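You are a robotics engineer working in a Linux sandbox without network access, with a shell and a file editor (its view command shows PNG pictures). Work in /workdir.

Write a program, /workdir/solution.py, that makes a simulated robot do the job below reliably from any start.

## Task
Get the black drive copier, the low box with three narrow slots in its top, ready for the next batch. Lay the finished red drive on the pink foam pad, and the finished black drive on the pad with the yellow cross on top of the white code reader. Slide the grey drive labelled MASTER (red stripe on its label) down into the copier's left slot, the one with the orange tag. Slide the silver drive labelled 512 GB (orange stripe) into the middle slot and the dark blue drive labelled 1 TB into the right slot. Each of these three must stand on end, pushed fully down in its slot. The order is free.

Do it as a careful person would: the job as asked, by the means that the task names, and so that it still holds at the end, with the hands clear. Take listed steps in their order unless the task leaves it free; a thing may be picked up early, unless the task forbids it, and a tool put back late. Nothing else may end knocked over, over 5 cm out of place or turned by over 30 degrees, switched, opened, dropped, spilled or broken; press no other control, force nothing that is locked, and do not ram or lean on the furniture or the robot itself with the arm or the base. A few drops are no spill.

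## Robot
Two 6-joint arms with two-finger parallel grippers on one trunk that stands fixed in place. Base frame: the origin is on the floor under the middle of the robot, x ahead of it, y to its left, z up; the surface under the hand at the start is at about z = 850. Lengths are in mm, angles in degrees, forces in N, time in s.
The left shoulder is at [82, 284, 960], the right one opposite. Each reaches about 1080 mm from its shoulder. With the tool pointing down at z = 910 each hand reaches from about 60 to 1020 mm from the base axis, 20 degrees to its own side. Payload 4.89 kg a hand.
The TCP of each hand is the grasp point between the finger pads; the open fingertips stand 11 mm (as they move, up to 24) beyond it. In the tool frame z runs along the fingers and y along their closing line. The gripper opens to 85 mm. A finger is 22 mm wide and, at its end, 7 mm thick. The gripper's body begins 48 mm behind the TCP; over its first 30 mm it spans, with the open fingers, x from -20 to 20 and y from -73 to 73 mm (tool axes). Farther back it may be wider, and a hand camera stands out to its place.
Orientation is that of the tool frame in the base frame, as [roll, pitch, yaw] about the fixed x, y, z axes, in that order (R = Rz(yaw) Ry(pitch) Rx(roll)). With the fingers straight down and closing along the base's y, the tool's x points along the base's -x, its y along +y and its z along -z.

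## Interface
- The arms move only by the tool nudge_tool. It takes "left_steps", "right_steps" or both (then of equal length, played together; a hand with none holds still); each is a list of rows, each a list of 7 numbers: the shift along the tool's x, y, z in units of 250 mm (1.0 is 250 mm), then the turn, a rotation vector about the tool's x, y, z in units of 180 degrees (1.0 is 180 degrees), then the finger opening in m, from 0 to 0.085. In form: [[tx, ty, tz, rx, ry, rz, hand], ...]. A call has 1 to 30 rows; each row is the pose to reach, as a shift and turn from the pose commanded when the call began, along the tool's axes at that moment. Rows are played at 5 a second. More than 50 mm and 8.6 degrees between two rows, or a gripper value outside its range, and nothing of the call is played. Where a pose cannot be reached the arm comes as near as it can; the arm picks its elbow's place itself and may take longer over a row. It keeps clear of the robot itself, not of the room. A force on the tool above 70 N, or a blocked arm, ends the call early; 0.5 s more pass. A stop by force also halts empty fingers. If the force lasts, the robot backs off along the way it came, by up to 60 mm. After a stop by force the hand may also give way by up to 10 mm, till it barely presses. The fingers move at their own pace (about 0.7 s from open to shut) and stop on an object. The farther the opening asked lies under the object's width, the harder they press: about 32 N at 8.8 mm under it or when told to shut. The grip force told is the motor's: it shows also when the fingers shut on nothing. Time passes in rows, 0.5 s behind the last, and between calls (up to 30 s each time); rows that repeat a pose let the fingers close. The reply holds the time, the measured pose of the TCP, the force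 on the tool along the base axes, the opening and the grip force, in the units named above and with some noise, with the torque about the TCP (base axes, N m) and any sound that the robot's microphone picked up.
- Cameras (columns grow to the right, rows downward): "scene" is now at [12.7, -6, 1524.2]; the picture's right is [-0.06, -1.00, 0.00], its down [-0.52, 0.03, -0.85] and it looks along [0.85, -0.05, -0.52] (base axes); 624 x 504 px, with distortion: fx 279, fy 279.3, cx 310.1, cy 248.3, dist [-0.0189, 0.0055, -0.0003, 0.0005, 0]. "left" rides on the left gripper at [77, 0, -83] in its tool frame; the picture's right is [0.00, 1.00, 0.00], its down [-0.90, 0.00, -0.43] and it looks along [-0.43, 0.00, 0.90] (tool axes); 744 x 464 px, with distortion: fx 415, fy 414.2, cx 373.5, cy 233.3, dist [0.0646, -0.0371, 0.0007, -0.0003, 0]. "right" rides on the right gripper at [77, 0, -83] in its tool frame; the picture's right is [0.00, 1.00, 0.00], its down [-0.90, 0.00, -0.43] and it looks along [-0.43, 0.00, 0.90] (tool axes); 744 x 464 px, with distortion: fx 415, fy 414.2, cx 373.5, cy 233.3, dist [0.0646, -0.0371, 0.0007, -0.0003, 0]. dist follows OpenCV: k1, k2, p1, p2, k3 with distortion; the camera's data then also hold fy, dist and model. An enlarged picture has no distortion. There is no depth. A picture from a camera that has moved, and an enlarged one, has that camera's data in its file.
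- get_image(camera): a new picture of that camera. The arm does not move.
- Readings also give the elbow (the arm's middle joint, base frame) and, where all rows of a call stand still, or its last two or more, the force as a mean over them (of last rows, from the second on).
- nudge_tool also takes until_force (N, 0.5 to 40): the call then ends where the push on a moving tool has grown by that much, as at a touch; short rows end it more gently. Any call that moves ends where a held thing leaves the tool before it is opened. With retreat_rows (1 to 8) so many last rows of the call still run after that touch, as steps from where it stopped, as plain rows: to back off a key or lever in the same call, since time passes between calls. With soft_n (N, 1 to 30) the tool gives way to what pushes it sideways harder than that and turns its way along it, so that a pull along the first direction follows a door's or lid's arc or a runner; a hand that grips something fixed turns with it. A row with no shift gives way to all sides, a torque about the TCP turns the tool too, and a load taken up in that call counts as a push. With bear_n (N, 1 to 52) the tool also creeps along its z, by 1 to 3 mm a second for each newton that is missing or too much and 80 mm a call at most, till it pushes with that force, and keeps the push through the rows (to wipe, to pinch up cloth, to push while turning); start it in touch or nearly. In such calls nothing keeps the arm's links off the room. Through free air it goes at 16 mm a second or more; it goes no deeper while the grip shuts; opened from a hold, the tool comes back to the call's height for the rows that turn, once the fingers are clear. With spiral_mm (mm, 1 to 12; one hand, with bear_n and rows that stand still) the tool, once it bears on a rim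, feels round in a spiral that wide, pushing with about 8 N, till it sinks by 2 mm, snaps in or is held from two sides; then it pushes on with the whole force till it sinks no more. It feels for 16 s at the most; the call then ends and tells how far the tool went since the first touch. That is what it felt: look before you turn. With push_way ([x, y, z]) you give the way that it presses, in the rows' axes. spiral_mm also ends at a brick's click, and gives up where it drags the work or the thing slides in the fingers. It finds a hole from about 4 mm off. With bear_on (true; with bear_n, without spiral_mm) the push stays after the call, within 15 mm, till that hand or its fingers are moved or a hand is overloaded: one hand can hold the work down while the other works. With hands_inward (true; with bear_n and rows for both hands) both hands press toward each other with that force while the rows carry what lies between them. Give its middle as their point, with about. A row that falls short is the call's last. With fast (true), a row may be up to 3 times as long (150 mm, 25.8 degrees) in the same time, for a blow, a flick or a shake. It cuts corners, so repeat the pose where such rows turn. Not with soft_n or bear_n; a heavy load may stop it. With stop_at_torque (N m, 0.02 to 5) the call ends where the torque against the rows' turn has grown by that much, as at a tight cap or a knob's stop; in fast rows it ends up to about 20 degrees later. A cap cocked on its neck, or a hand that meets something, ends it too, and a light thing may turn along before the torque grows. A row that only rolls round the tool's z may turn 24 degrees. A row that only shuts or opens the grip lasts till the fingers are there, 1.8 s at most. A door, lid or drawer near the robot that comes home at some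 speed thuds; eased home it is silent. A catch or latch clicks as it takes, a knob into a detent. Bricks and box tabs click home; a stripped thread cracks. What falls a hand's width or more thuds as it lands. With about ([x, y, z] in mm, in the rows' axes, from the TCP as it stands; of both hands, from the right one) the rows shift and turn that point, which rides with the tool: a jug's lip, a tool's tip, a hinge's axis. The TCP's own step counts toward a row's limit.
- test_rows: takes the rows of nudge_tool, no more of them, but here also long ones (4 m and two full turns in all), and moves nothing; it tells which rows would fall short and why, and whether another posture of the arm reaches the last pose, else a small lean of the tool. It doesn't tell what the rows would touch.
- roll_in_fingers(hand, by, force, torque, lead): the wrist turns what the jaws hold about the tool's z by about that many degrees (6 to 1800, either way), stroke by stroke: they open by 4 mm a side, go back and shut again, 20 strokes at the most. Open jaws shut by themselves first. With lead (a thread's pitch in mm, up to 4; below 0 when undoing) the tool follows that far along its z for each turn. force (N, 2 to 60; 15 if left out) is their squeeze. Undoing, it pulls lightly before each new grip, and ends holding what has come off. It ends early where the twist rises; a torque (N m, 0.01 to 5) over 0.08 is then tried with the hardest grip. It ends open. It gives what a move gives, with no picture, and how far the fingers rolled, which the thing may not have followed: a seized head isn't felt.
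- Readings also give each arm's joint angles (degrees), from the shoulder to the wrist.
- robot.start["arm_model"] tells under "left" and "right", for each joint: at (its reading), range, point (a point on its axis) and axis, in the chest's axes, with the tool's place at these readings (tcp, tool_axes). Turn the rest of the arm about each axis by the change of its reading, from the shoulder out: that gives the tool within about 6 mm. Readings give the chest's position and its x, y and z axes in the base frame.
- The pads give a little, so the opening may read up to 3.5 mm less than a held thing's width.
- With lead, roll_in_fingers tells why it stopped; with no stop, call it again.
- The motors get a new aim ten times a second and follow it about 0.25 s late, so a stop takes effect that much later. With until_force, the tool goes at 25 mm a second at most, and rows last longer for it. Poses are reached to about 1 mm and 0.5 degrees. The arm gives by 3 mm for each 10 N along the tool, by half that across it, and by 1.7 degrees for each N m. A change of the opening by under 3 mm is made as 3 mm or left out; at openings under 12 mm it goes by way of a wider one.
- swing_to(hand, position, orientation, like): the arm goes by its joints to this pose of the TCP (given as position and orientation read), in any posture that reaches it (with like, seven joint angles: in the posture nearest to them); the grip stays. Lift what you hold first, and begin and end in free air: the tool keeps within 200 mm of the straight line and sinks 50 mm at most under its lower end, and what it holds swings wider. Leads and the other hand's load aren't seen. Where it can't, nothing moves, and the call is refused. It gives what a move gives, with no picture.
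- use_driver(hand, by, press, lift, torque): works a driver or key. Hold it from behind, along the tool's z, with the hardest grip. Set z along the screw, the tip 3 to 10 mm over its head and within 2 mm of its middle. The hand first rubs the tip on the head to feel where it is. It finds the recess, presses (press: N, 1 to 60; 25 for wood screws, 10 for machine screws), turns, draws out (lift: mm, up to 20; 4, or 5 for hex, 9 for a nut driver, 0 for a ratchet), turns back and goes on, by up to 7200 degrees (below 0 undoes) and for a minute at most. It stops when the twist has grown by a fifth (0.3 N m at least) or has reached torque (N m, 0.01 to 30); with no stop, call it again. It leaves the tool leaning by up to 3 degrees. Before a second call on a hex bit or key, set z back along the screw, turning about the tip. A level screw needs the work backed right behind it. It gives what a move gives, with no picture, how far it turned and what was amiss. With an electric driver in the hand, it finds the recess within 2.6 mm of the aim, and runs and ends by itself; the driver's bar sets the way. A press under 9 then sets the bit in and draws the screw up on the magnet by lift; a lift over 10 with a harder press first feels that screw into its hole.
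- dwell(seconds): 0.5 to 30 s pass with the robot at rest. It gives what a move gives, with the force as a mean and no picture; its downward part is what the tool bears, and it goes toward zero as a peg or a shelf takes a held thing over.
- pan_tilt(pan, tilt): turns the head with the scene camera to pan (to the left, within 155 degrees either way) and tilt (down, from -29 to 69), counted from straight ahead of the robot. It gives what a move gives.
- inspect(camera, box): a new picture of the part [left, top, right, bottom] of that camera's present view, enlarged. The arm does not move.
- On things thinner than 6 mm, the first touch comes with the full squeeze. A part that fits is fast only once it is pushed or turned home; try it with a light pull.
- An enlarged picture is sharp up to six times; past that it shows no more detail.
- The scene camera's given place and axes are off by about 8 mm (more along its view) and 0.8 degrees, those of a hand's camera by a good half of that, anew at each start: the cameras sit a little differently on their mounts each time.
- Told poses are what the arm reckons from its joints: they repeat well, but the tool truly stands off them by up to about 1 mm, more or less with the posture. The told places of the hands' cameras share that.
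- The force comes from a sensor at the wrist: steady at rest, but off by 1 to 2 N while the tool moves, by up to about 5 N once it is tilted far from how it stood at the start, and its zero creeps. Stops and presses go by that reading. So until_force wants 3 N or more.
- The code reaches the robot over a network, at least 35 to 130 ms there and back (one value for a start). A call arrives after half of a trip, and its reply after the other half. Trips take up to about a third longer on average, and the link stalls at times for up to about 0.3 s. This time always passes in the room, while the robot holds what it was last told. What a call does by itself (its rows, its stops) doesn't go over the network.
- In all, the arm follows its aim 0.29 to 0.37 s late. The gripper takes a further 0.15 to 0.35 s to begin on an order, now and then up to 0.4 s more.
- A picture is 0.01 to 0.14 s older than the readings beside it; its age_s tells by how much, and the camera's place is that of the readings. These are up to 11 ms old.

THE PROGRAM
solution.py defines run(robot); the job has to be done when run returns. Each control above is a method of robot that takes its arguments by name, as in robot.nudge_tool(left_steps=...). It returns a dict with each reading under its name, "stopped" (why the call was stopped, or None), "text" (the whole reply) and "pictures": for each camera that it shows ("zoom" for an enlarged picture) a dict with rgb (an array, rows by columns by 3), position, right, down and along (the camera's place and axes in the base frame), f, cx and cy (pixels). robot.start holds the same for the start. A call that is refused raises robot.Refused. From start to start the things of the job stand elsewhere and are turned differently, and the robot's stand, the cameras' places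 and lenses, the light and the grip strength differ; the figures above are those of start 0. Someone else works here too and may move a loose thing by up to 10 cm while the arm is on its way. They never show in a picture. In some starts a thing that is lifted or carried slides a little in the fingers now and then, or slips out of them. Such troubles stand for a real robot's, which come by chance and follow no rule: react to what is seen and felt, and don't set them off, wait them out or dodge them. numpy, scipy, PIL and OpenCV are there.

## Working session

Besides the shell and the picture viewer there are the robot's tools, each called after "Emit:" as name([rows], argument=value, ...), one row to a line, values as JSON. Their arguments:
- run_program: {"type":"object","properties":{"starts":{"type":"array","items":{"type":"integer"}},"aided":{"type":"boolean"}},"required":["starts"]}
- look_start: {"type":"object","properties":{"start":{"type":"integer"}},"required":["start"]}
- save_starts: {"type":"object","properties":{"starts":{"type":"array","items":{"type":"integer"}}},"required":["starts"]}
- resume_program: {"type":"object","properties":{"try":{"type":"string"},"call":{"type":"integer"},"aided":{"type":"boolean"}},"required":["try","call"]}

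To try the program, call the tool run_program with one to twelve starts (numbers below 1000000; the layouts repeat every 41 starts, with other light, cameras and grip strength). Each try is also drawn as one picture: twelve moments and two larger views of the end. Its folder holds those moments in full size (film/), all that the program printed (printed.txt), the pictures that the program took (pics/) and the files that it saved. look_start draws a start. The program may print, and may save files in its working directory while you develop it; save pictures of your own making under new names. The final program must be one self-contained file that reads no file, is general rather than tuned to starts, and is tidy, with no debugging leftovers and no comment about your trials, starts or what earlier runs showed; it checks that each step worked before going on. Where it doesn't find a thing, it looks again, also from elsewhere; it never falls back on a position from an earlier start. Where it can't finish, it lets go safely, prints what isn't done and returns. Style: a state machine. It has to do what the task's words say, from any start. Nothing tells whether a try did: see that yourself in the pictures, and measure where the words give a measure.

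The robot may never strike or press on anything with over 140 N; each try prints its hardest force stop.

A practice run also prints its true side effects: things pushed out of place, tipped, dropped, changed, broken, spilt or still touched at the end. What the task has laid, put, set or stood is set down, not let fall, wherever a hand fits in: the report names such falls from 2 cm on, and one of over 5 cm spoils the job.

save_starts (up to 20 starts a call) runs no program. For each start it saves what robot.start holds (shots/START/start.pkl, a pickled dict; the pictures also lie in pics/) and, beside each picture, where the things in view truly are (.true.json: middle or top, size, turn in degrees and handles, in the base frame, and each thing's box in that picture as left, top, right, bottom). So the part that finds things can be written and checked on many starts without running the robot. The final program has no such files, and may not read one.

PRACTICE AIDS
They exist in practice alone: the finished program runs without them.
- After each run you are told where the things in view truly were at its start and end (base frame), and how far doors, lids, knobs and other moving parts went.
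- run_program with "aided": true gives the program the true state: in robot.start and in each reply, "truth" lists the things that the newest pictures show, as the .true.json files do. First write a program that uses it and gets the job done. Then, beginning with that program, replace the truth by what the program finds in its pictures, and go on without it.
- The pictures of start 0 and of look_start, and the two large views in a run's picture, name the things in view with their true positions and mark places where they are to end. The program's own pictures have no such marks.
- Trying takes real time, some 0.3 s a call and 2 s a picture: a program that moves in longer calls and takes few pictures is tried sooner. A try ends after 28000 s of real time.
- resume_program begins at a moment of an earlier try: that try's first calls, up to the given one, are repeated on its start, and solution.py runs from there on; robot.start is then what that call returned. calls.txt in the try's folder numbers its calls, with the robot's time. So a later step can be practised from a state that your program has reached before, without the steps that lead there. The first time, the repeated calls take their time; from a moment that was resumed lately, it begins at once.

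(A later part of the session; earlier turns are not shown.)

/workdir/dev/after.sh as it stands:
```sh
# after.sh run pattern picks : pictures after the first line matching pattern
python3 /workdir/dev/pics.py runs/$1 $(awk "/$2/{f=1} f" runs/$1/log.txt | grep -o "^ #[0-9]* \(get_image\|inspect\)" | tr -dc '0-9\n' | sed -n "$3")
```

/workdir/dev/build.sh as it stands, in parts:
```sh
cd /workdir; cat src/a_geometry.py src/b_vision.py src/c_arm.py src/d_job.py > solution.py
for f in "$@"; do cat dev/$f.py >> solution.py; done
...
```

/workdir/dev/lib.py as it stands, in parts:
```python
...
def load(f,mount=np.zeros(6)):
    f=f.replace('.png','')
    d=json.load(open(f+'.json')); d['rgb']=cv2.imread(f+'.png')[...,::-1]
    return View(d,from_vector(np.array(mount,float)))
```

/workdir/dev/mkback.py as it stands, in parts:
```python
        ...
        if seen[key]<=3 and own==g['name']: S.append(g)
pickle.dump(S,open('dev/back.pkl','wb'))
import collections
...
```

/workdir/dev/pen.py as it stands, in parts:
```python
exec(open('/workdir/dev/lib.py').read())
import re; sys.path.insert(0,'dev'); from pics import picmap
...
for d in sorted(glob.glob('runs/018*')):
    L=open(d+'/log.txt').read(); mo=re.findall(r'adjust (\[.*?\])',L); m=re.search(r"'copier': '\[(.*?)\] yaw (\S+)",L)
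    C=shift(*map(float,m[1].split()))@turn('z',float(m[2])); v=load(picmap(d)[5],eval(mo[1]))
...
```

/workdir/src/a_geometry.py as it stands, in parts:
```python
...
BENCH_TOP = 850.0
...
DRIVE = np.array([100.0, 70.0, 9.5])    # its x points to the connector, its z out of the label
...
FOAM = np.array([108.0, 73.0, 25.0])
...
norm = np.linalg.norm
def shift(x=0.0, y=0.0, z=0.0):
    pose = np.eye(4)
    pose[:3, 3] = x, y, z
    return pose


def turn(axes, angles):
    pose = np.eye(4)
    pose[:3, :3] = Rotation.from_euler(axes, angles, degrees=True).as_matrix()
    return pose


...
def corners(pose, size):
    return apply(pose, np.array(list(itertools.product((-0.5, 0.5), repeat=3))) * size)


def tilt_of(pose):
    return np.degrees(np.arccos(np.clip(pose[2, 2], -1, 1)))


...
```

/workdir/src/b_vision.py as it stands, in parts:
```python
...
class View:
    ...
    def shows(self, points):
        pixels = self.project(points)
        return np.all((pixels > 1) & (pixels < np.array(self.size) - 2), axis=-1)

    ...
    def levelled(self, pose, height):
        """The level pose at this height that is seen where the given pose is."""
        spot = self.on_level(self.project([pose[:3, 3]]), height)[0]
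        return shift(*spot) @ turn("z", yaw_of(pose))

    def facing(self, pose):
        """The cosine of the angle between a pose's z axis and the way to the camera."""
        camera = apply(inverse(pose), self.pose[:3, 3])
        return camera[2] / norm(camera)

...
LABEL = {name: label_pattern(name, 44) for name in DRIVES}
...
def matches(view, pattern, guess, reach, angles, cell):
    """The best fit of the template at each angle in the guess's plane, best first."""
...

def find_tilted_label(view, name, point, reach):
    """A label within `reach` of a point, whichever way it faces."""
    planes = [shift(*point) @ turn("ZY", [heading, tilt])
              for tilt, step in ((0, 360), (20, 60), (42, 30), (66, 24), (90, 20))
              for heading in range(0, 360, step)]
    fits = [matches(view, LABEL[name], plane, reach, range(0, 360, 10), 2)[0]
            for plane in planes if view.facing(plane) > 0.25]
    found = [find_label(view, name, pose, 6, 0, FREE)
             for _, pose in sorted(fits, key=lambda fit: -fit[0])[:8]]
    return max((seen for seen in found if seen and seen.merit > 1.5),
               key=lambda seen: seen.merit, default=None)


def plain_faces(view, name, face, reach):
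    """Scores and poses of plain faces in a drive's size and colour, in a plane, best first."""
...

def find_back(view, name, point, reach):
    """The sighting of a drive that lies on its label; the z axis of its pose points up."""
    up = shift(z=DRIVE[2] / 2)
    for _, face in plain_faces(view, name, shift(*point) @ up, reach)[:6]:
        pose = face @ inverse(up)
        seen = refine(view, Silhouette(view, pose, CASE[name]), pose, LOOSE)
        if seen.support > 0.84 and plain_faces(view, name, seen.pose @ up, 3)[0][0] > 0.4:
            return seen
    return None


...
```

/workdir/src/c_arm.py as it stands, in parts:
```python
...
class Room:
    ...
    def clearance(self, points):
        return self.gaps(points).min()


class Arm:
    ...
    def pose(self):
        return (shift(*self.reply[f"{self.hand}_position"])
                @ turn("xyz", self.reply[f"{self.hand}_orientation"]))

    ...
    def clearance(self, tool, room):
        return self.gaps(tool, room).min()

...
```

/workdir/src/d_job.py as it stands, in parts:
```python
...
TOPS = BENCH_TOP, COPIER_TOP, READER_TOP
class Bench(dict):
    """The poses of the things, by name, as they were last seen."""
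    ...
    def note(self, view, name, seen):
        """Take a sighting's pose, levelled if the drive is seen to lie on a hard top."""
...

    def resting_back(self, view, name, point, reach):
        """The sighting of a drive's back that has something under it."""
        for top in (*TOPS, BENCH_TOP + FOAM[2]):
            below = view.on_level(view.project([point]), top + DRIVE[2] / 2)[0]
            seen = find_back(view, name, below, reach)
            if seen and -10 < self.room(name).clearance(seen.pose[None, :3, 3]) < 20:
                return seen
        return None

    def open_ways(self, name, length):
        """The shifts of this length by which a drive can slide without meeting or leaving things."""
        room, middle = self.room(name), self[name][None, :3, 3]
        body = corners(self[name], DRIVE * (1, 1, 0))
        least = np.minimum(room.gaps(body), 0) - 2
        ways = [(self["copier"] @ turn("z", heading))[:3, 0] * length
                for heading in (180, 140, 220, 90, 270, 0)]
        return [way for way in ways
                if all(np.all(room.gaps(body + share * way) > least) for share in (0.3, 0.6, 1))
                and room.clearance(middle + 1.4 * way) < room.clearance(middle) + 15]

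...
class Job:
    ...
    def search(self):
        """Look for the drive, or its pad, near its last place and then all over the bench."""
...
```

View /workdir/view/m.png

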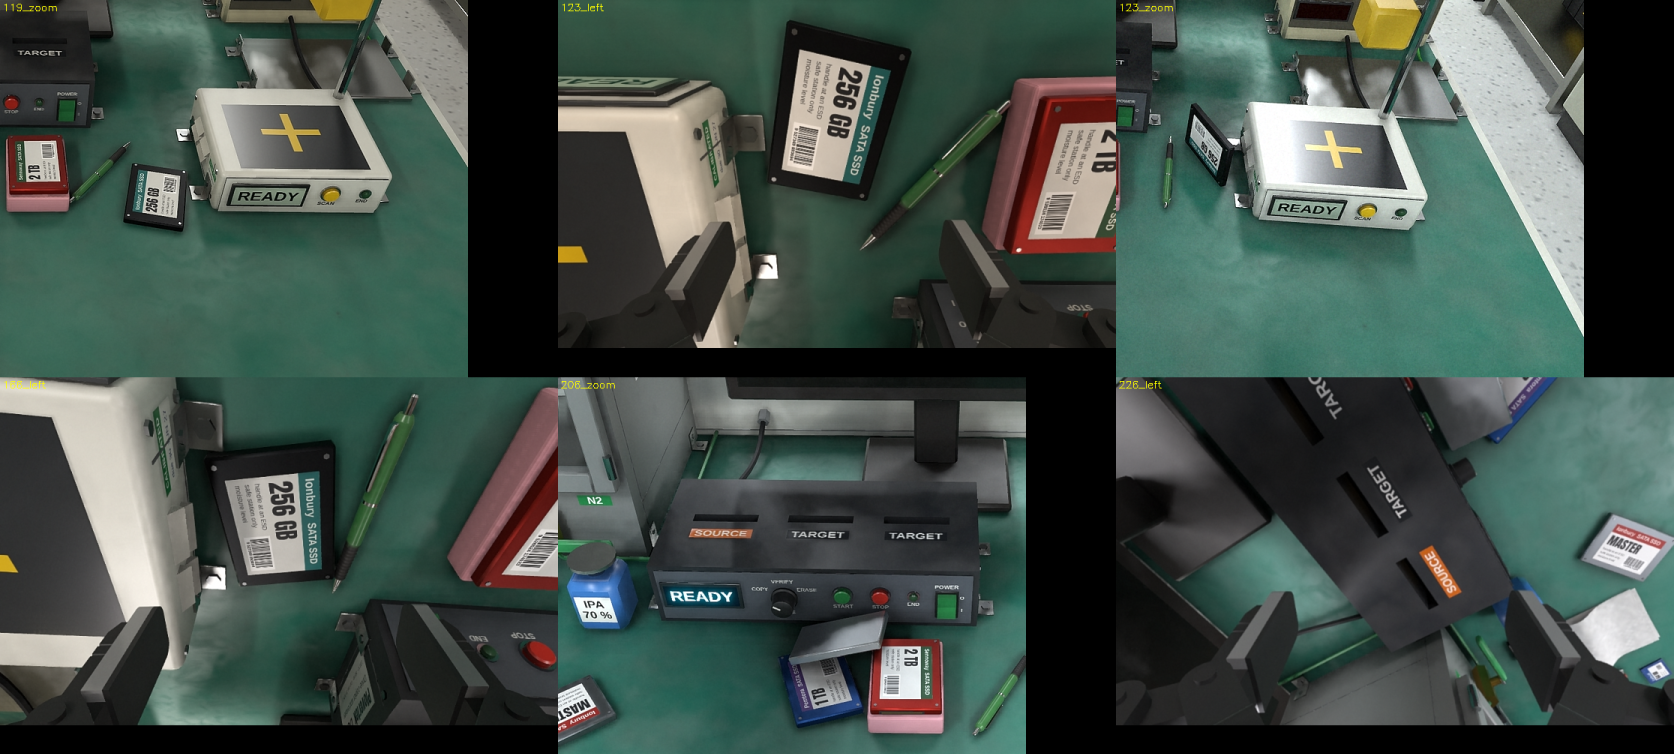

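```bash
cd /workdir && python3 - <<'E'
def rep(a,b):
    global s
    assert s.count(a)==1,(s.count(a),a)
    s=s.replace(a,b)
p='src/b_vision.py'; s=open(p).read()
rep('''def find_back(view, name, point, reach):
    """The sighting of a drive that lies on its label; the z axis of its pose points up."""
    up = shift(z=DRIVE[2] / 2)
    for _, face in plain_faces(view, name, shift(*point) @ up, reach)[:6]:
''','''def find_back(view, name, guess, reach):
    """The sighting of a drive's plain back; the z axis of its pose points out of that."""
    up = shift(z=DRIVE[2] / 2)
    for _, face in plain_faces(view, name, guess @ up, reach)[:4]:
''')
rep('''def find_tilted_label(view, name, point, reach):
    """A label within `reach` of a point, whichever way it faces."""
    planes = [shift(*point) @ turn("ZY", [heading, tilt])
              for tilt, step in ((0, 360), (20, 60), (42, 30), (66, 24), (90, 20))
              for heading in range(0, 360, step)]
    fits = [matches(view, LABEL[name], plane, reach, range(0, 360, 10), 2)[0]
            for plane in planes if view.facing(plane) > 0.25]
''','''def planes_through(view, point, steepest=90):
    """Poses at a point whose x-y planes face the camera, from the level one to the steepest."""
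    planes = [shift(*point) @ turn("ZYZ", [heading, tilt, -heading])
              for tilt, step in ((0, 360), (20, 60), (42, 30), (66, 24), (90, 20))
              for heading in range(0, 360, step) if tilt <= steepest]
    return [plane for plane in planes if view.facing(plane) > 0.25]


def find_tilted_label(view, name, point, reach):
    """A label within `reach` of a point, whichever way it faces."""
    fits = [matches(view, LABEL[name], plane, reach, range(0, 360, 10), 2)[0]
            for plane in planes_through(view, point)]
''')
open(p,'w').write(s)
E
cat > /tmp/t.py <<'E'
exec(open('/workdir/dev/lib.py').read())
import re,subprocess
d='runs/022_start1090'; L=open(d+'/log.txt').read(); mo=[eval(m) for m in re.findall(r'adjust (\[.*?\])',L)]
fs=subprocess.getoutput('sh dev/after.sh 022_start1090 "FAULT silver" "1,20p"').split()
print(re.findall(r'ttilt 1\d\d',L[L.index('FAULT silver'):])[:3])
for f in fs:
    v=load(f,mo[0] if 'left' in f else mo[1]); P=np.array([665,62,878.])
    if not v.shows(corners(shift(*P),(100,100,20))).all(): continue
    t=time.time(); R=[]
    for pl in planes_through(v,P,66):
        o=find_back(v,'silver',pl,100)
        if o: R.append('%d:%s t%d s%.2f'%(round(tilt_of(pl)),o.pose[:3,3].round(),tilt_of(o.pose),o.support))
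    print(f[-12:],round(time.time()-t,1),R[:5])
E
python3 /tmp/t.py
```

```text
['ttilt 159', 'ttilt 159', 'ttilt 159']
206_zoom.png 5.1 ['20:[660.  62. 877.] t20 s1.00']
207_zoom.png 5.2 ['20:[658.  62. 879.] t21 s1.00']
209_zoom.png 5.1 ['20:[659.  62. 878.] t20 s1.00']
210_zoom.png 4.9 ['20:[658.  62. 879.] t20 s1.00']
223_left.png 5.0 ['0:[664.  66. 884.] t19 s0.92', '20:[663.  66. 884.] t22 s0.86', '20:[663.  65. 882.] t24 s0.86', '20:[663.  65. 882.] t20 s0.92', '42:[664.  66. 884.] t30 s0.92']
228_left.png 5.0 ['42:[675.  77. 858.] t40 s0.89']
231_left.png 5.3 []
238_left.png 5.7 ['42:[662.  64. 876.] t53 s0.89', '42:[660.  62. 874.] t48 s0.86']
243_left.png 5.2 []
```

```bash
cd /workdir && python3 - <<'E'
p='src/d_job.py'; s=open(p).read()
a=s.index('    def resting_back'); b=s.index('    def open_ways')
s=s[:a]+'''    def resting_back(self, view, name, point, reach):
        """The clearest and most level sighting of a drive's back that has something under it."""
        room = self.room(name)
        guesses = [view.levelled(shift(*point), top + DRIVE[2] / 2) for top in TOPS]
        propped = view.levelled(shift(*point), BENCH_TOP + FOAM[2])
        found = [find_back(view, name, guess, reach)
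                 for guess in guesses + planes_through(view, propped[:3, 3], 20)]
        resting = [seen for seen in found if seen and room.clearance(seen.pose[None, :3, 3]) > -10
                   and room.clearance(corners(seen.pose, DRIVE)) < 14]
        return max(resting, key=lambda seen: seen.support - tilt_of(seen.pose) / 150, default=None)

'''+s[b:]
open(p,'w').write(s)
E
python3 dev/mkback.py | cut -c1-10; cat > dev/t_back.py <<'E'
exec(open('/workdir/dev/lib.py').read())
import re; cv2.setNumThreads(1)
S=pickle.load(open('dev/back.pkl','rb'))[int(sys.argv[1])::2]; rng=np.random.default_rng(0); n=0; T=time.time()
for s in S:
    v=load(s['pic'],s['mount'])
    if not v.shows(corners(shift(*s['pos'])@turn('z',s['yaw']),DRIVE)).all() or s['state'] not in('search','examine'): continue
    L=open(s['pic'].split('/pics')[0]+'/log.txt').read(); B=Bench()
    for k in('copier','reader','foam'):
        m=re.search(r"'%s': '\[(.*?)\] yaw (\S+)"%k,L); B[k]=shift(*map(float,m[1].split()))@turn('z',float(m[2]))
    o=B.resting_back(v,s['name'],np.r_[s['pos'][:2]+rng.uniform(-60,60,2),854.75],130); n+=1
    tag=s['pic'][5:].replace('/pics/',' ').replace('start',''),s['name'],int(s['pos'][2]),s['tilt']
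    if not o: print(*tag,'MISSED'); continue
    B.note(v,s['name'],o); p=B[s['name']]; e=p[:3,3]-s['pos']; dt=tilt_of(p)-s['tilt']
    if norm(e)>(3 if 'left' in s['pic'] else 14) or abs(dt)>(3 if 'left' in s['pic'] else 8): print(*tag,'%.2f'%o.support,e.round(1),round(dt,1))
print(n,(time.time()-T)/n)
E
python3 dev/t_back.py 0 > /tmp/a.txt & python3 dev/t_back.py 1 > /tmp/b.txt; wait; cat /tmp/a.txt /tmp/b.txt | sort
```

```text
165 Counte
016_0 113_left silver 855 180 0.94 [-1.3 -2.2  2.1] -0.0
020_1033 095_left black 860 174 1.00 [-1.5  0.6  5.1] 1.4
020_1038 098_left black 855 180 1.00 [-29.5   3.1  -0.2] -0.3
020_1038 105_left black 855 180 1.00 [-58.6   4.5  -0.4] -0.3
020_1038 129_left black 873 180 1.00 [  0.2   0.1 -17.9] -0.0
020_1038 244_zoom silver 872 180 0.97 [-62.5  -0.9 -18.1] -0.1
020_1038 245_zoom silver 872 180 0.89 [-62.8  -1.2 -18.2] -0.1
020_1038 247_left silver 872 180 0.94 [-67.4  -1.5 -17.5] -0.0
020_1038 467_zoom master 855 180 0.89 [-10.8  -4.8   9.9] -0.5
020_1039 092_left red 864 180 1.00 [ 2.2 -2.7 -6.4] -0.2
020_1039 100_left red 864 180 1.00 [-1.6 -2.7  5.1] -3.8
020_1039 329_zoom silver 864 180 1.00 [  5.5 116.1  -1.6] -6.2
020_1039 367_left silver 873 180 0.97 [  0.5  -0.3 -18.4] -0.0
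020_1046 315_left blue 884 168 1.00 [ -1.1   2.5 -28.9] 12.0
020_1046 374_left blue 876 180 1.00 [  0.    0.1 -21. ] -0.0
020_1046 433_left blue 876 180 1.00 [  0.6   0.3 -21.1] -0.0
020_1046 462_left blue 876 180 1.00 [ -0.2  -0.8 -21.1] -0.0
020_1051 196_zoom silver 855 180 0.92 [-10.2  -0.8  11.3] -4.8
021_1025 046_left red 862 172 0.94 [-1.5  1.8  5.2] -3.3
021_1025 053_left red 864 180 1.00 [-0.6  1.5  5.7] -0.1
021_1036 072_left red 864 180 1.00 [-0.5 -1.4  3.3] -0.7
021_1038 106_zoom black 857 178 0.94 [-45.   14.6  39. ] 0.1
021_1038 107_zoom black 857 178 0.89 [-14.6   4.   12.8] -1.3
021_1038 121_zoom black 857 178 0.92 [-14.9   5.4  14. ] -1.2
021_1038 139_left black 857 178 0.92 [ 3.3 -0.2 -2.6] 1.7
021_1038 144_left black 857 178 MISSED
021_1039 145_zoom silver 855 180 1.00 [-9.8 -5.4 13. ] -8.2
021_1039 146_zoom silver 855 180 1.00 [-11.4  -6.2  14.9] -8.0
021_1039 184_left silver 873 180 0.92 [  1.   -0.3 -15.4] -0.1
022_1025 042_zoom red 864 169 MISSED
022_1025 046_left red 864 169 0.97 [0.3 0.7 5.8] -2.7
022_1090 046_left red 864 180 1.00 [-1.3  0.6  5.6] -0.4
022_1090 223_left silver 877 159 0.92 [1.2 3.3 5.7] 4.3
71 1.9904440490292832
72 2.0095773703522153
```

```bash
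cd /workdir && wc -l src/*.py && cat src/a_geometry.py src/b_vision.py
```

```text
   93 src/a_geometry.py
  467 src/b_vision.py
  256 src/c_arm.py
  668 src/d_job.py
 1484 total
"""Get the drive copier ready for the next batch.

The two finished drives are lifted off the copier and laid on their pads. Each new drive
is turned on the bench until its connector faces the robot, taken with the hand leaning
45 degrees, swung upright and slid into its slot. Lengths are in mm, angles in degrees,
and a pose is a 4 x 4 matrix in the base frame unless it is said to be in another.
"""
import functools
import itertools
from dataclasses import dataclass
from enum import Enum, auto

import cv2
import numpy as np
from scipy.optimize import least_squares, minimize
from scipy.spatial import ConvexHull
from scipy.spatial.transform import Rotation

BENCH_TOP = 850.0
COPIER_TOP = BENCH_TOP + 80
READER_TOP = BENCH_TOP + 62
DRIVE = np.array([100.0, 70.0, 9.5])    # its x points to the connector, its z out of the label
BEVEL = 0.6
FOAM = np.array([108.0, 73.0, 25.0])
SLOT_DEPTH = 40.0
SLOT_OFFSET = {"silver": 0.0, "blue": -110.0, "master": 110.0}    # left of the middle slot
FINISHED = ("red", "black")
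DRIVES = FINISHED + tuple(SLOT_OFFSET)


# ---------------------------------------------------------------- geometry

inverse = np.linalg.inv
norm = np.linalg.norm


def shift(x=0.0, y=0.0, z=0.0):
    pose = np.eye(4)
    pose[:3, 3] = x, y, z
    return pose


def turn(axes, angles):
    pose = np.eye(4)
    pose[:3, :3] = Rotation.from_euler(axes, angles, degrees=True).as_matrix()
    return pose


def from_vector(vector):
    """The pose given by a shift followed by a rotation vector."""
    pose = shift(*vector[:3])
    pose[:3, :3] = cv2.Rodrigues(np.radians(vector[3:]))[0]
    return pose


def to_vector(pose):
    return np.r_[pose[:3, 3], Rotation.from_matrix(pose[:3, :3]).as_rotvec(degrees=True)]


def apply(pose, points):
    return np.asarray(points, float) @ pose[:3, :3].T + pose[:3, 3]


def apart(first, second):
    """Distance and angle between two poses."""
    vector = to_vector(inverse(first) @ second)
    return norm(vector[:3]), norm(vector[3:])


def near(first, second, distance, angle):
    return bool(np.all(np.array(apart(first, second)) <= (distance, angle)))


def yaw_of(pose):
    return np.degrees(np.arctan2(pose[1, 0], pose[0, 0]))


def corners(pose, size):
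    return apply(pose, np.array(list(itertools.product((-0.5, 0.5), repeat=3))) * size)


def tilt_of(pose):
    return np.degrees(np.arccos(np.clip(pose[2, 2], -1, 1)))


def levelled(pose, height):
    return shift(*pose[:2, 3], height) @ turn("z", yaw_of(pose))


FLIPPED = turn("x", 180)
UPRIGHT = turn("ZY", [180, 90])    # a drive with its connector down and its label to the robot


# ---------------------------------------------------------------- vision

def tones(rgb):
    """Log brightness and two log colour ratios: exposure and colour cast only offset them."""
    mix = np.array([[1 / 3, 1 / 3, 1 / 3], [1, -1, 0], [0, 1, -1]], np.float32)
    return np.log(np.asarray(rgb, np.float32) + 15) @ mix.T


def light(rgb):
    """Roughly linear brightness, in which a blurred edge keeps its place."""
    return (np.asarray(rgb, np.float32) @ np.float32([0.3, 0.59, 0.11]) / 255) ** 1.6


class View:
    """An undistorted picture. `mount` corrects the camera pose that the robot tells."""

    def __init__(self, picture, mount):
        self.focal = picture["f"]
        self.lens = np.array([[self.focal, 0, picture["cx"]],
                              [0, picture.get("fy", self.focal), picture["cy"]], [0, 0, 1]])
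        self.told = shift(*picture["position"])
        axes = np.column_stack([picture[key] for key in ("right", "down", "along")])
        self.told[:3, :3] = Rotation.from_matrix(axes).as_matrix()
        self.pose = self.told @ mount
        rgb = np.ascontiguousarray(picture["rgb"], np.uint8)
        self.size = rgb.shape[1::-1]
        distortion = np.array(picture.get("dist", np.zeros(5)), float)
        maps = cv2.initUndistortRectifyMap(self.lens, distortion, None, self.lens, self.size,
                                           cv2.CV_32FC1)
        self.rgb = cv2.remap(rgb, *maps, cv2.INTER_CUBIC, borderMode=cv2.BORDER_REPLICATE)
        self.tones, self.light = tones(self.rgb), light(self.rgb)

    def project(self, points):
        pixels = apply(inverse(self.pose), points) @ self.lens.T
        return pixels[..., :2] / np.maximum(pixels[..., 2:], 1.0)

    def shows(self, points):
        pixels = self.project(points)
        return np.all((pixels > 1) & (pixels < np.array(self.size) - 2), axis=-1)

    def sample(self, image, grid):
        return cv2.remap(image, self.project(grid).astype(np.float32), None, cv2.INTER_LINEAR,
                         borderMode=cv2.BORDER_REPLICATE)

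    def on_level(self, pixels, height):
        rays = np.c_[pixels, np.ones(len(pixels))] @ inverse(self.lens).T @ self.pose[:3, :3].T
        return self.pose[:3, 3] + rays * (height - self.pose[2, 3]) / rays[:, 2:]

    def levelled(self, pose, height):
        """The level pose at this height that is seen where the given pose is."""
        spot = self.on_level(self.project([pose[:3, 3]]), height)[0]
        return shift(*spot) @ turn("z", yaw_of(pose))

    def facing(self, pose):
        """The cosine of the angle between a pose's z axis and the way to the camera."""
        camera = apply(inverse(pose), self.pose[:3, 3])
        return camera[2] / norm(camera)

    def pixel_size(self, pose):
        return max(apply(inverse(self.pose), pose[:3, 3])[2], 50.0) / self.focal

    def offset(self, first, second):
        """The distance between two poses across the line of sight."""
        pixels = self.project([first[:3, 3], second[:3, 3]])
        return norm(pixels[0] - pixels[1]) * self.pixel_size(first)

    def smoothed(self, pose, cell):
        return cv2.GaussianBlur(self.tones, (0, 0), max(0.3, 0.4 * cell / self.pixel_size(pose)))

    def rectified(self, image, plane, half, cell):
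        """The image on the x-y plane of a pose, `half` cells to each side of its origin."""
        cells = np.array([[cell, 0, -cell * half[0]], [0, cell, -cell * half[1]], [0, 0, 1]])
        warp = self.lens @ (inverse(self.pose) @ plane)[:3, [0, 1, 3]] @ cells
        return cv2.warpPerspective(image, warp, (2 * half[0] + 1, 2 * half[1] + 1),
                                   flags=cv2.INTER_LINEAR | cv2.WARP_INVERSE_MAP,
                                   borderMode=cv2.BORDER_REPLICATE)


class Pattern:
    """The look of a flat face that lies `height` above its thing's origin.

    `patches` are coloured rectangles (x0, x1, y0, y1, rgb), of which the first holds all
    others. `edges` are the lines (x0, y0, x1, y1) that are sharp enough to measure by.
    Each of the `passes` of a fit has its reach, its slack, and whether it goes by colour.
    """
    passes = (3.5, 2.0, True), (2.5, 0.8, True), (1.2, 0.4, False), (0.8, 0.15, False)

    def __init__(self, patches, edges, height=0.0):
        self.patches, self.height = patches, height
        x0, x1, y0, y1, _ = patches[0]
        self.middle = shift((x0 + x1) / 2, (y0 + y1) / 2, height)
        self.extent = np.array([x1 - x0, y1 - y0]) / 2
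        self.templates = {cell: self._draw(cell) for cell in (1, 2)}
        points, pieces = [], []
        for edge in edges:
            begin, end = np.c_[np.reshape(edge, (2, 2)), [height] * 2]
            count = round(np.sqrt(norm(end - begin)))
            points += [begin + (end - begin) * (k + 0.5) / count for k in range(count)]
            pieces += [(end - begin) / count] * count
        self.points, self.pieces = np.array(points), np.array(pieces)
        self.normals = np.cross(self.pieces, [0, 0, 1]) / norm(self.pieces, axis=1)[:, None]

    def colour_at(self, points):
        rgb = np.zeros(points.shape[:-1] + (3,), np.float32) + self.patches[0][4]
        x, y = points[..., 0], points[..., 1]
        for x0, x1, y0, y1, colour in self.patches[1:]:
            rgb[(x >= x0) & (x < x1) & (y >= y0) & (y < y1)] = colour
        return rgb

    def _draw(self, cell):
        half = (self.extent // cell).astype(int)
        fine = [((np.arange(4 * (2 * n + 1)) - 1.5) / 4 - n) * cell for n in half]
        image = tones(self.colour_at(np.dstack(np.meshgrid(*fine)) + self.middle[:2, 3]))
        image = cv2.GaussianBlur(image, (0, 0), 2.0)
        return cv2.resize(image, None, fx=0.25, fy=0.25, interpolation=cv2.INTER_AREA)


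def outline(x0, x1, y0, y1):
    return [(x0 + 1, y0, x1 - 1, y0), (x0 + 1, y1, x1 - 1, y1),
            (x0, y0 + 1, x0, y1 - 1), (x1, y0 + 1, x1, y1 - 1)]


class Silhouette(Pattern):
    """The edges that bound a lying drive in one view: of each side in sight, the lower one."""
    passes = (8, 4.0, True), (4, 1.5, True), (2, 0.5, True)

    def __init__(self, view, pose, colour):
        x, y, z = DRIVE / 2 - BEVEL
        super().__init__([(-x, x, -y, y, colour)], outline(-x, x, -y, y), z)
        to_camera = apply(inverse(pose), view.pose[:3, 3]) - self.points
        outward = self.normals * np.sum(self.points * self.normals, axis=1)[:, None]
        self.points[np.sum(to_camera * outward, axis=1) > 0, 2] = -z


PAPER = np.array([190, 186, 180])
STRIPE = {"master": (125, 42, 40), "silver": (175, 90, 42), "blue": (72, 48, 102),
          "red": (38, 85, 50), "black": (28, 105, 110)}
CASE = {"master": (70, 70, 70), "silver": (105, 105, 104), "blue": (18, 42, 85),
        "red": (105, 24, 22), "black": (20, 20, 20)}
TITLE_END = {"master": 13, "silver": 5, "blue": -10, "red": -8, "black": 8}


def label_pattern(name, end):
    """A drive's labelled face, as far toward the connector as x = `end`."""
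    stripe = np.array(STRIPE[name])
    patches = [(-44, end, -32, 32, CASE[name]), (-37, 37, -26, 26, PAPER),
               (-37, 37, 14.5, 26, stripe), (-33, 31, 17.8, 22.4, 0.6 * stripe + 0.4 * PAPER),
               (-33, TITLE_END[name], -2.5, 11, 0.42 * PAPER),
               (-33, -3, -21, -7, 0.88 * PAPER), (6, 32, -21, -7.5, 0.6 * PAPER)]
    edges = [(-36, y, min(36, end), y) for y in (-26, 14.5, 26)]
    edges += [(x, y0, x, y1) for x in (-37, 37) if x < end for y0, y1 in ((-25, 14), (16, 25))]
    return Pattern(patches, edges, DRIVE[2] / 2)


LABEL = {name: label_pattern(name, 44) for name in DRIVES}
LABEL_IN_SLOT = {name: label_pattern(name, 4) for name in SLOT_OFFSET}
HOUSING, HOLLOW, ORANGE, YELLOW = (62, 60, 62), (24, 24, 24), (205, 110, 45), (185, 145, 35)
MOUTH, TAG = (-6.75, 6.75, -37.4, 37.4), (-38.2, -21.8, -35, 35)
SLOT = Pattern([(-14, 14, -48, 48, HOUSING), (*MOUTH, HOLLOW)], outline(*MOUTH))
TAGGED_SLOT = Pattern([(-70, 30, -52, 56, HOUSING), (*MOUTH, HOLLOW), (*TAG, ORANGE),
                       (-35, -25, -29, 29, (210, 150, 105))], outline(*MOUTH) + outline(*TAG))
CROSS = Pattern([(-44, 44, -44, 44, HOUSING), (-36, 36, -5.6, 5.6, YELLOW),
                 (-5.6, 5.6, -36, 36, YELLOW)],
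                [edge for side in (-5.6, 5.6) for near_end, far_end in ((8, 35), (-8, -35))
                 for edge in ((near_end, side, far_end, side), (side, near_end, side, far_end))])

# How far a pose may be off its guess: along x, y, z, then about them.
RESTING = (30, 30, 0.2, 0.1, 0.1, 20)
LEVEL = (30, 30, 1.0, 0.3, 0.3, 20)
IN_SLOT = (30, 10, 3, 1, 2, 2)
HELD = (30, 30, 15, 0.2, 8, 20)
LOOSE = (30, 30, 15, 8, 8, 20)
FREE = (60, 60, 60, 20, 20, 20)


@dataclass
class Sighting:
    """A pattern found in one picture, with the camera's rays to its edges."""
    pattern: Pattern
    told: np.ndarray
    pose: np.ndarray
    rays: np.ndarray = None
    weights: np.ndarray = None
    likeness: float = 0.0
    support: float = 0.0

    @property
    def merit(self):
        return self.likeness + self.support

    def misfit(self, camera, pose):
        """How far, in weighted pixels, each ray passes from its edge."""
        seen = inverse(camera) @ pose
        planes = np.cross(apply(seen, self.pattern.points), self.pattern.pieces @ seen[:3, :3].T)
        return self.weights * np.sum(planes * self.rays, axis=1) / norm(planes, axis=1)


def tempered(errors, scale):
    """Residuals whose squares add up to a loss that outliers hardly sway."""
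    return np.sign(errors) * np.sqrt(np.log1p((errors / scale) ** 2))


def matches(view, pattern, guess, reach, angles, cell):
    """The best fit of the template at each angle in the guess's plane, best first."""
    template = pattern.templates[cell]
    span = int(reach / cell)
    half = template.shape[1] // 2 + span, template.shape[0] // 2 + span
    image = view.smoothed(guess, cell)
    found = []
    for angle in angles:
        pose = guess @ turn("z", angle)
        patch = view.rectified(image, pose @ pattern.middle, half, cell)
        scores = cv2.matchTemplate(patch, template, cv2.TM_CCOEFF_NORMED)
        inside = view.rectified(np.pad(np.ones(np.array(image.shape[:2]) - 2, np.uint8), 1),
                                pose @ pattern.middle, (span, span), cell)
        _, score, _, spot = cv2.minMaxLoc(scores * inside)
        found.append((score, pose @ shift(*(np.array(spot) - span) * cell)))
    return sorted(found, key=lambda match: -match[0])


def trace_edges(view, sighting, reach, by_colour):
    """Find each piece of edge within `reach` of where the sighting's pose puts it."""
    pattern = sighting.pattern
    across = np.linspace(-1.5 * reach, 1.5 * reach, 37)
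    lines = pattern.points[:, None] + across[:, None] * pattern.normals[:, None]
    profiles = np.mean([view.sample(view.tones if by_colour else view.light,
                                    apply(sighting.pose, lines + share * pattern.pieces[:, None]))
                        for share in np.linspace(-0.45, 0.45, 15)], axis=0)
    if by_colour:
        change = np.subtract(*(tones(pattern.colour_at(pattern.points + side * pattern.normals))
                               for side in (1, -1)))
        if isinstance(pattern, Silhouette):
            change = profiles[:, -6:].mean(axis=1) - profiles[:, :6].mean(axis=1)
        contrast = np.maximum(norm(change, axis=1), 0.2)
        signal = np.einsum("nkc,nc->nk", profiles, change / contrast[:, None] ** 2)
    else:
        signal = profiles / (profiles.mean(axis=1)[:, None] + 0.02)
    slope = np.gradient(cv2.GaussianBlur(signal, (13, 1), 2.0), axis=1)
    slope = np.maximum(slope, -slope * (0.3 if by_colour else 1))
    peak = 6 + np.argmax((slope * np.exp(-0.3 * (across / reach) ** 2))[:, 6:-6], axis=1)
    before, at, after = (slope[np.arange(len(peak)), peak + k] for k in (-1, 0, 1))
    fraction = np.clip((after - before) / np.maximum(2 * (2 * at - before - after), 1e-9), -2, 2)
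    offset = across[peak] + fraction * (across[1] - across[0])
    spots = apply(sighting.pose, pattern.points + offset[:, None] * pattern.normals)
    rays = apply(inverse(view.pose), spots)
    sighting.rays = view.focal * rays / norm(rays, axis=1)[:, None]
    sighting.weights = (np.minimum(at / (0.025 if by_colour else 0.06), 1)
                        * view.shows(spots) * (np.abs(offset) < reach))


def refine(view, pattern, pose, freedom):
    """Fit the pose to the pattern's edges and rate the result."""
    sighting = Sighting(pattern, view.told, pose)
    pixel = view.pixel_size(pose)
    change = np.zeros(6)
    for reach, slack, by_colour in pattern.passes:
        trace_edges(view, sighting, max(reach, 2 * pixel), by_colour)
        scale = max(slack / pixel, 0.4)
        change = least_squares(
            lambda v: np.r_[tempered(sighting.misfit(view.pose, pose @ from_vector(v)), scale),
                            v / freedom], change, method="lm", max_nfev=100).x
        sighting.pose = pose @ from_vector(change)
    errors = np.abs(sighting.misfit(view.pose, sighting.pose))
    sighting.support = np.mean((sighting.weights > 0.1) & (errors < sighting.weights))
    sighting.likeness = matches(view, pattern, sighting.pose, 0, [0], 2)[0][0]
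    return sighting


def best_fit(view, pattern, pose, freedom):
    """Refine a rough match from several distances and tilts: print can pass for an edge."""
    ray = pose[:3, 3] - view.pose[:3, 3]
    beginnings = [pose]
    if freedom is not LEVEL:
        beginnings += [shift(*farther * ray) @ pose for farther in (-0.05, 0.05)]
        beginnings += [pose @ turn("y", tilt) for tilt in (-6, 6)]
    matched = [matches(view, pattern, one, 4, range(-6, 7, 2), 1)[0][1] for one in beginnings]
    return max((refine(view, pattern, one, freedom) for one in matched),
               key=lambda seen: seen.merit)


def sightings(view, pattern, guess, reach, swing, freedom):
    """Yield the likely places of a pattern within `reach` and `swing` of a guess."""
    if view.facing(guess) < 0.05:
        return
    tried = []
    angles = np.arange(-(swing // 10) * 10, min(swing + 1, 180), 10)
    for score, pose in matches(view, pattern, guess, reach, angles, 2):
        if score < 0.4 or len(tried) == 3:
            return
        if not any(near(pose, other, 25, 45) for other in tried):
            tried.append(pose)
            seen = best_fit(view, pattern, pose, freedom)
            if min(seen.likeness, seen.support) > 0.5 and seen.merit > 1.2:
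                yield seen


def find(view, pattern, guess, reach, swing, freedom=LEVEL):
    return next(sightings(view, pattern, guess, reach, swing, freedom), None)


def owner(view, pose):
    """The drive that has the stripe and case colours seen at this pose."""
    def tint(*rows):
        grid = [[(x, y, DRIVE[2] / 2) for x in range(-33, 4, 2)] for y in rows]
        return np.median(view.sample(view.tones, apply(pose, grid)), axis=(0, 1))[1:]

    def agreement(name):
        known = (tones([STRIPE[name], CASE[name]]) - tones(PAPER))[:, 1:] * weights
        return np.sum(known * seen) / (norm(known) * norm(seen) + 1e-6)

    weights = np.array([[1.0], [0.6]])
    seen = (np.array([tint(17, 20, 23.5), tint(-29, -31)]) - tint(-5, -12, -23)) * weights
    best = max(DRIVES, key=agreement)
    return best if agreement(best) > 0.85 else None


def find_label(view, name, guess, reach, swing=180, freedom=LOOSE, patterns=LABEL):
    return next((seen for seen in sightings(view, patterns[name], guess, reach, swing, freedom)
                 if owner(view, seen.pose) == name), None)


def planes_through(view, point, steepest=90):
    """Poses at a point whose x-y planes face the camera, from the level one to the steepest."""
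    planes = [shift(*point) @ turn("ZYZ", [heading, tilt, -heading])
              for tilt, step in ((0, 360), (20, 60), (42, 30), (66, 24), (90, 20))
              for heading in range(0, 360, step) if tilt <= steepest]
    return [plane for plane in planes if view.facing(plane) > 0.25]


def find_tilted_label(view, name, point, reach):
    """A label within `reach` of a point, whichever way it faces."""
    fits = [matches(view, LABEL[name], plane, reach, range(0, 360, 10), 2)[0]
            for plane in planes_through(view, point)]
    found = [find_label(view, name, pose, 6, 0, FREE)
             for _, pose in sorted(fits, key=lambda fit: -fit[0])[:8]]
    return max((seen for seen in found if seen and seen.merit > 1.5),
               key=lambda seen: seen.merit, default=None)


def plain_faces(view, name, face, reach):
    """Scores and poses of plain faces in a drive's size and colour, in a plane, best first."""
    cell = 2.5
    half_length, half_width = (DRIVE[:2] / 2 / cell).astype(int)
    border = half_length + 2
    half = int(reach / cell) + border
    image = view.smoothed(face, cell)
    fits = []
    for angle in range(-90, 90, 5):
        patch = view.rectified(image, face @ turn("z", angle), (half, half), cell)
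        along, across = (np.minimum(norm(np.gradient(patch, axis=axis), axis=2) / 0.08, 1)
                         for axis in (1, 0))
        ends = cv2.blur(cv2.dilate(along, np.ones((1, 3))), (1, 2 * half_width - 3))
        sides = cv2.blur(cv2.dilate(across, np.ones((3, 1))), (2 * half_length - 3, 1))
        rims = [np.roll(edge, sign * offset, axis) for sign in (1, -1)
                for edge, offset, axis in ((ends, half_length, 1), (sides, half_width, 0))]
        inner = 2 * half_length - 9, 2 * half_width - 9
        off_colour = norm((cv2.blur(patch, inner) - tones(CASE[name]))[..., 1:], axis=2)
        scores = ((np.min(rims, axis=0) + np.mean(rims, axis=0)) / 2
                  - cv2.blur(np.maximum(along, across), inner) - np.maximum(off_colour - 0.25, 0))
        _, score, _, spot = cv2.minMaxLoc(scores[border:-border, border:-border])
        offset = (np.array(spot) + border - half) * cell
        fits.append((score, face @ turn("z", angle) @ shift(*offset)))
    return sorted(fits, key=lambda fit: -fit[0])


def find_back(view, name, guess, reach):
    """The sighting of a drive's plain back; the z axis of its pose points out of that."""
    up = shift(z=DRIVE[2] / 2)
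    for _, face in plain_faces(view, name, guess @ up, reach)[:4]:
        pose = face @ inverse(up)
        seen = refine(view, Silhouette(view, pose, CASE[name]), pose, LOOSE)
        if seen.support > 0.84 and plain_faces(view, name, seen.pose @ up, 3)[0][0] > 0.4:
            return seen
    return None


def adjust(leeway, seen, places, freedom=None):
    """Fit a camera's mount to sightings by name; with a freedom, fit the things' places too."""
    free = list(places) if freedom else []
    spread = np.concatenate([leeway] + [freedom] * len(free))

    def unpack(values):
        mount, *changes = (from_vector(vector) for vector in values.reshape(-1, 6))
        return mount, places | {name: places[name] @ change for name, change in zip(free, changes)}

    def errors(values):
        mount, poses = unpack(values)
        return np.concatenate([one.misfit(one.told @ mount, poses[name]) for name, one in seen])

    values = np.zeros(len(spread))
    for scale in (12, 4, 1.5):
        values = least_squares(lambda v: np.r_[tempered(errors(v), scale), v / spread], values).x
    return unpack(values)


def blob_outline(mask):
    """Points along the rim of the mask's largest patch, and that patch's area."""
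    mask = cv2.morphologyEx(mask.astype(np.uint8), cv2.MORPH_OPEN, np.ones((7, 7), np.uint8))
    rims, _ = cv2.findContours(mask, cv2.RETR_EXTERNAL, cv2.CHAIN_APPROX_NONE)
    if not rims:
        return None, 0.0
    rim = max(rims, key=cv2.contourArea)
    return rim[::max(1, len(rim) // 120), 0].astype(float), cv2.contourArea(rim)


def fit_box(view, rim, size, guess):
    """Shift and turn a level box till it encloses the rim; parts of it may be hidden."""
    def placed(values):
        return shift(*values[:2]) @ guess @ turn("z", values[2])

    def errors(values):
        pixels = view.project(corners(placed(values), size))
        sides = ConvexHull(pixels).equations
        outside = np.max(rim @ sides[:, :2].T + sides[:, 2], axis=1) * view.pixel_size(guess)
        return np.r_[np.where(outside > 0, outside / 2, np.tanh(outside / 2)), values / 30]

    fit = least_squares(errors, np.zeros(3), max_nfev=30)
    return fit.cost / len(rim), placed(fit.x)


def find_foam(view, last=None):
    """The pose of the pink pad; of two that fit equally, the one near its `last` pose."""
    _, redness, greenness = cv2.split(cv2.GaussianBlur(view.tones, (0, 0), 1.2))
    rim, area = blob_outline((redness > 0.18) & (redness < 0.75) & (greenness < 0.12)
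                             & (view.rgb[..., 1] > 35))
    if rim is None:
        return None
    middle = shift(*view.on_level(rim, BENCH_TOP + FOAM[2] / 2).mean(axis=0))
    if area * view.pixel_size(middle) ** 2 < 1500:
        return None
    cost, pose = min((fit_box(view, rim, FOAM - 1, middle @ turn("z", angle))
                      for angle in range(-60, 91, 30)), key=lambda fit: fit[0])
    if last is not None:
        other_cost, other = fit_box(view, rim, FOAM - 1, last)
        if other_cost < cost + 0.05:
            cost, pose = other_cost, other
    return pose if cost < 0.45 else None


def mat_share(view, points):
    """How many of these points show the bare green mat."""
    seen = view.sample(view.tones, np.reshape(points, (1, -1, 3)))[0]
    return np.mean((seen[:, 1] < -0.15) & (seen[:, 2] > -0.12))


class Head:
    """The scene camera."""

    def __init__(self, robot):
        self.robot = robot
        self.mount = np.eye(4)
        self.overview = robot.start["pictures"]["scene"]

    def turn_to(self, pan, tilt):
        self.robot.pan_tilt(pan=pan, tilt=tilt)
        self.overview = self.robot.get_image(camera="scene")["pictures"]["scene"]

    def look(self, point, size):
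        """A picture enlarged to a box of this size about the point."""
        whole = View(self.overview, self.mount)
        pixels, frame = whole.project(corners(shift(*point), size)), np.array(whole.size)
        half = frame / 2 * np.clip(np.max(np.ptp(pixels, axis=0) / frame), 1 / 6, 1)
        middle = np.clip((pixels.min(axis=0) + pixels.max(axis=0)) / 2, half, frame - half)
        box = np.r_[middle - half, middle + half].round().astype(int).tolist()
        return View(self.robot.inspect(camera="scene", box=box)["pictures"]["zoom"], self.mount)
```

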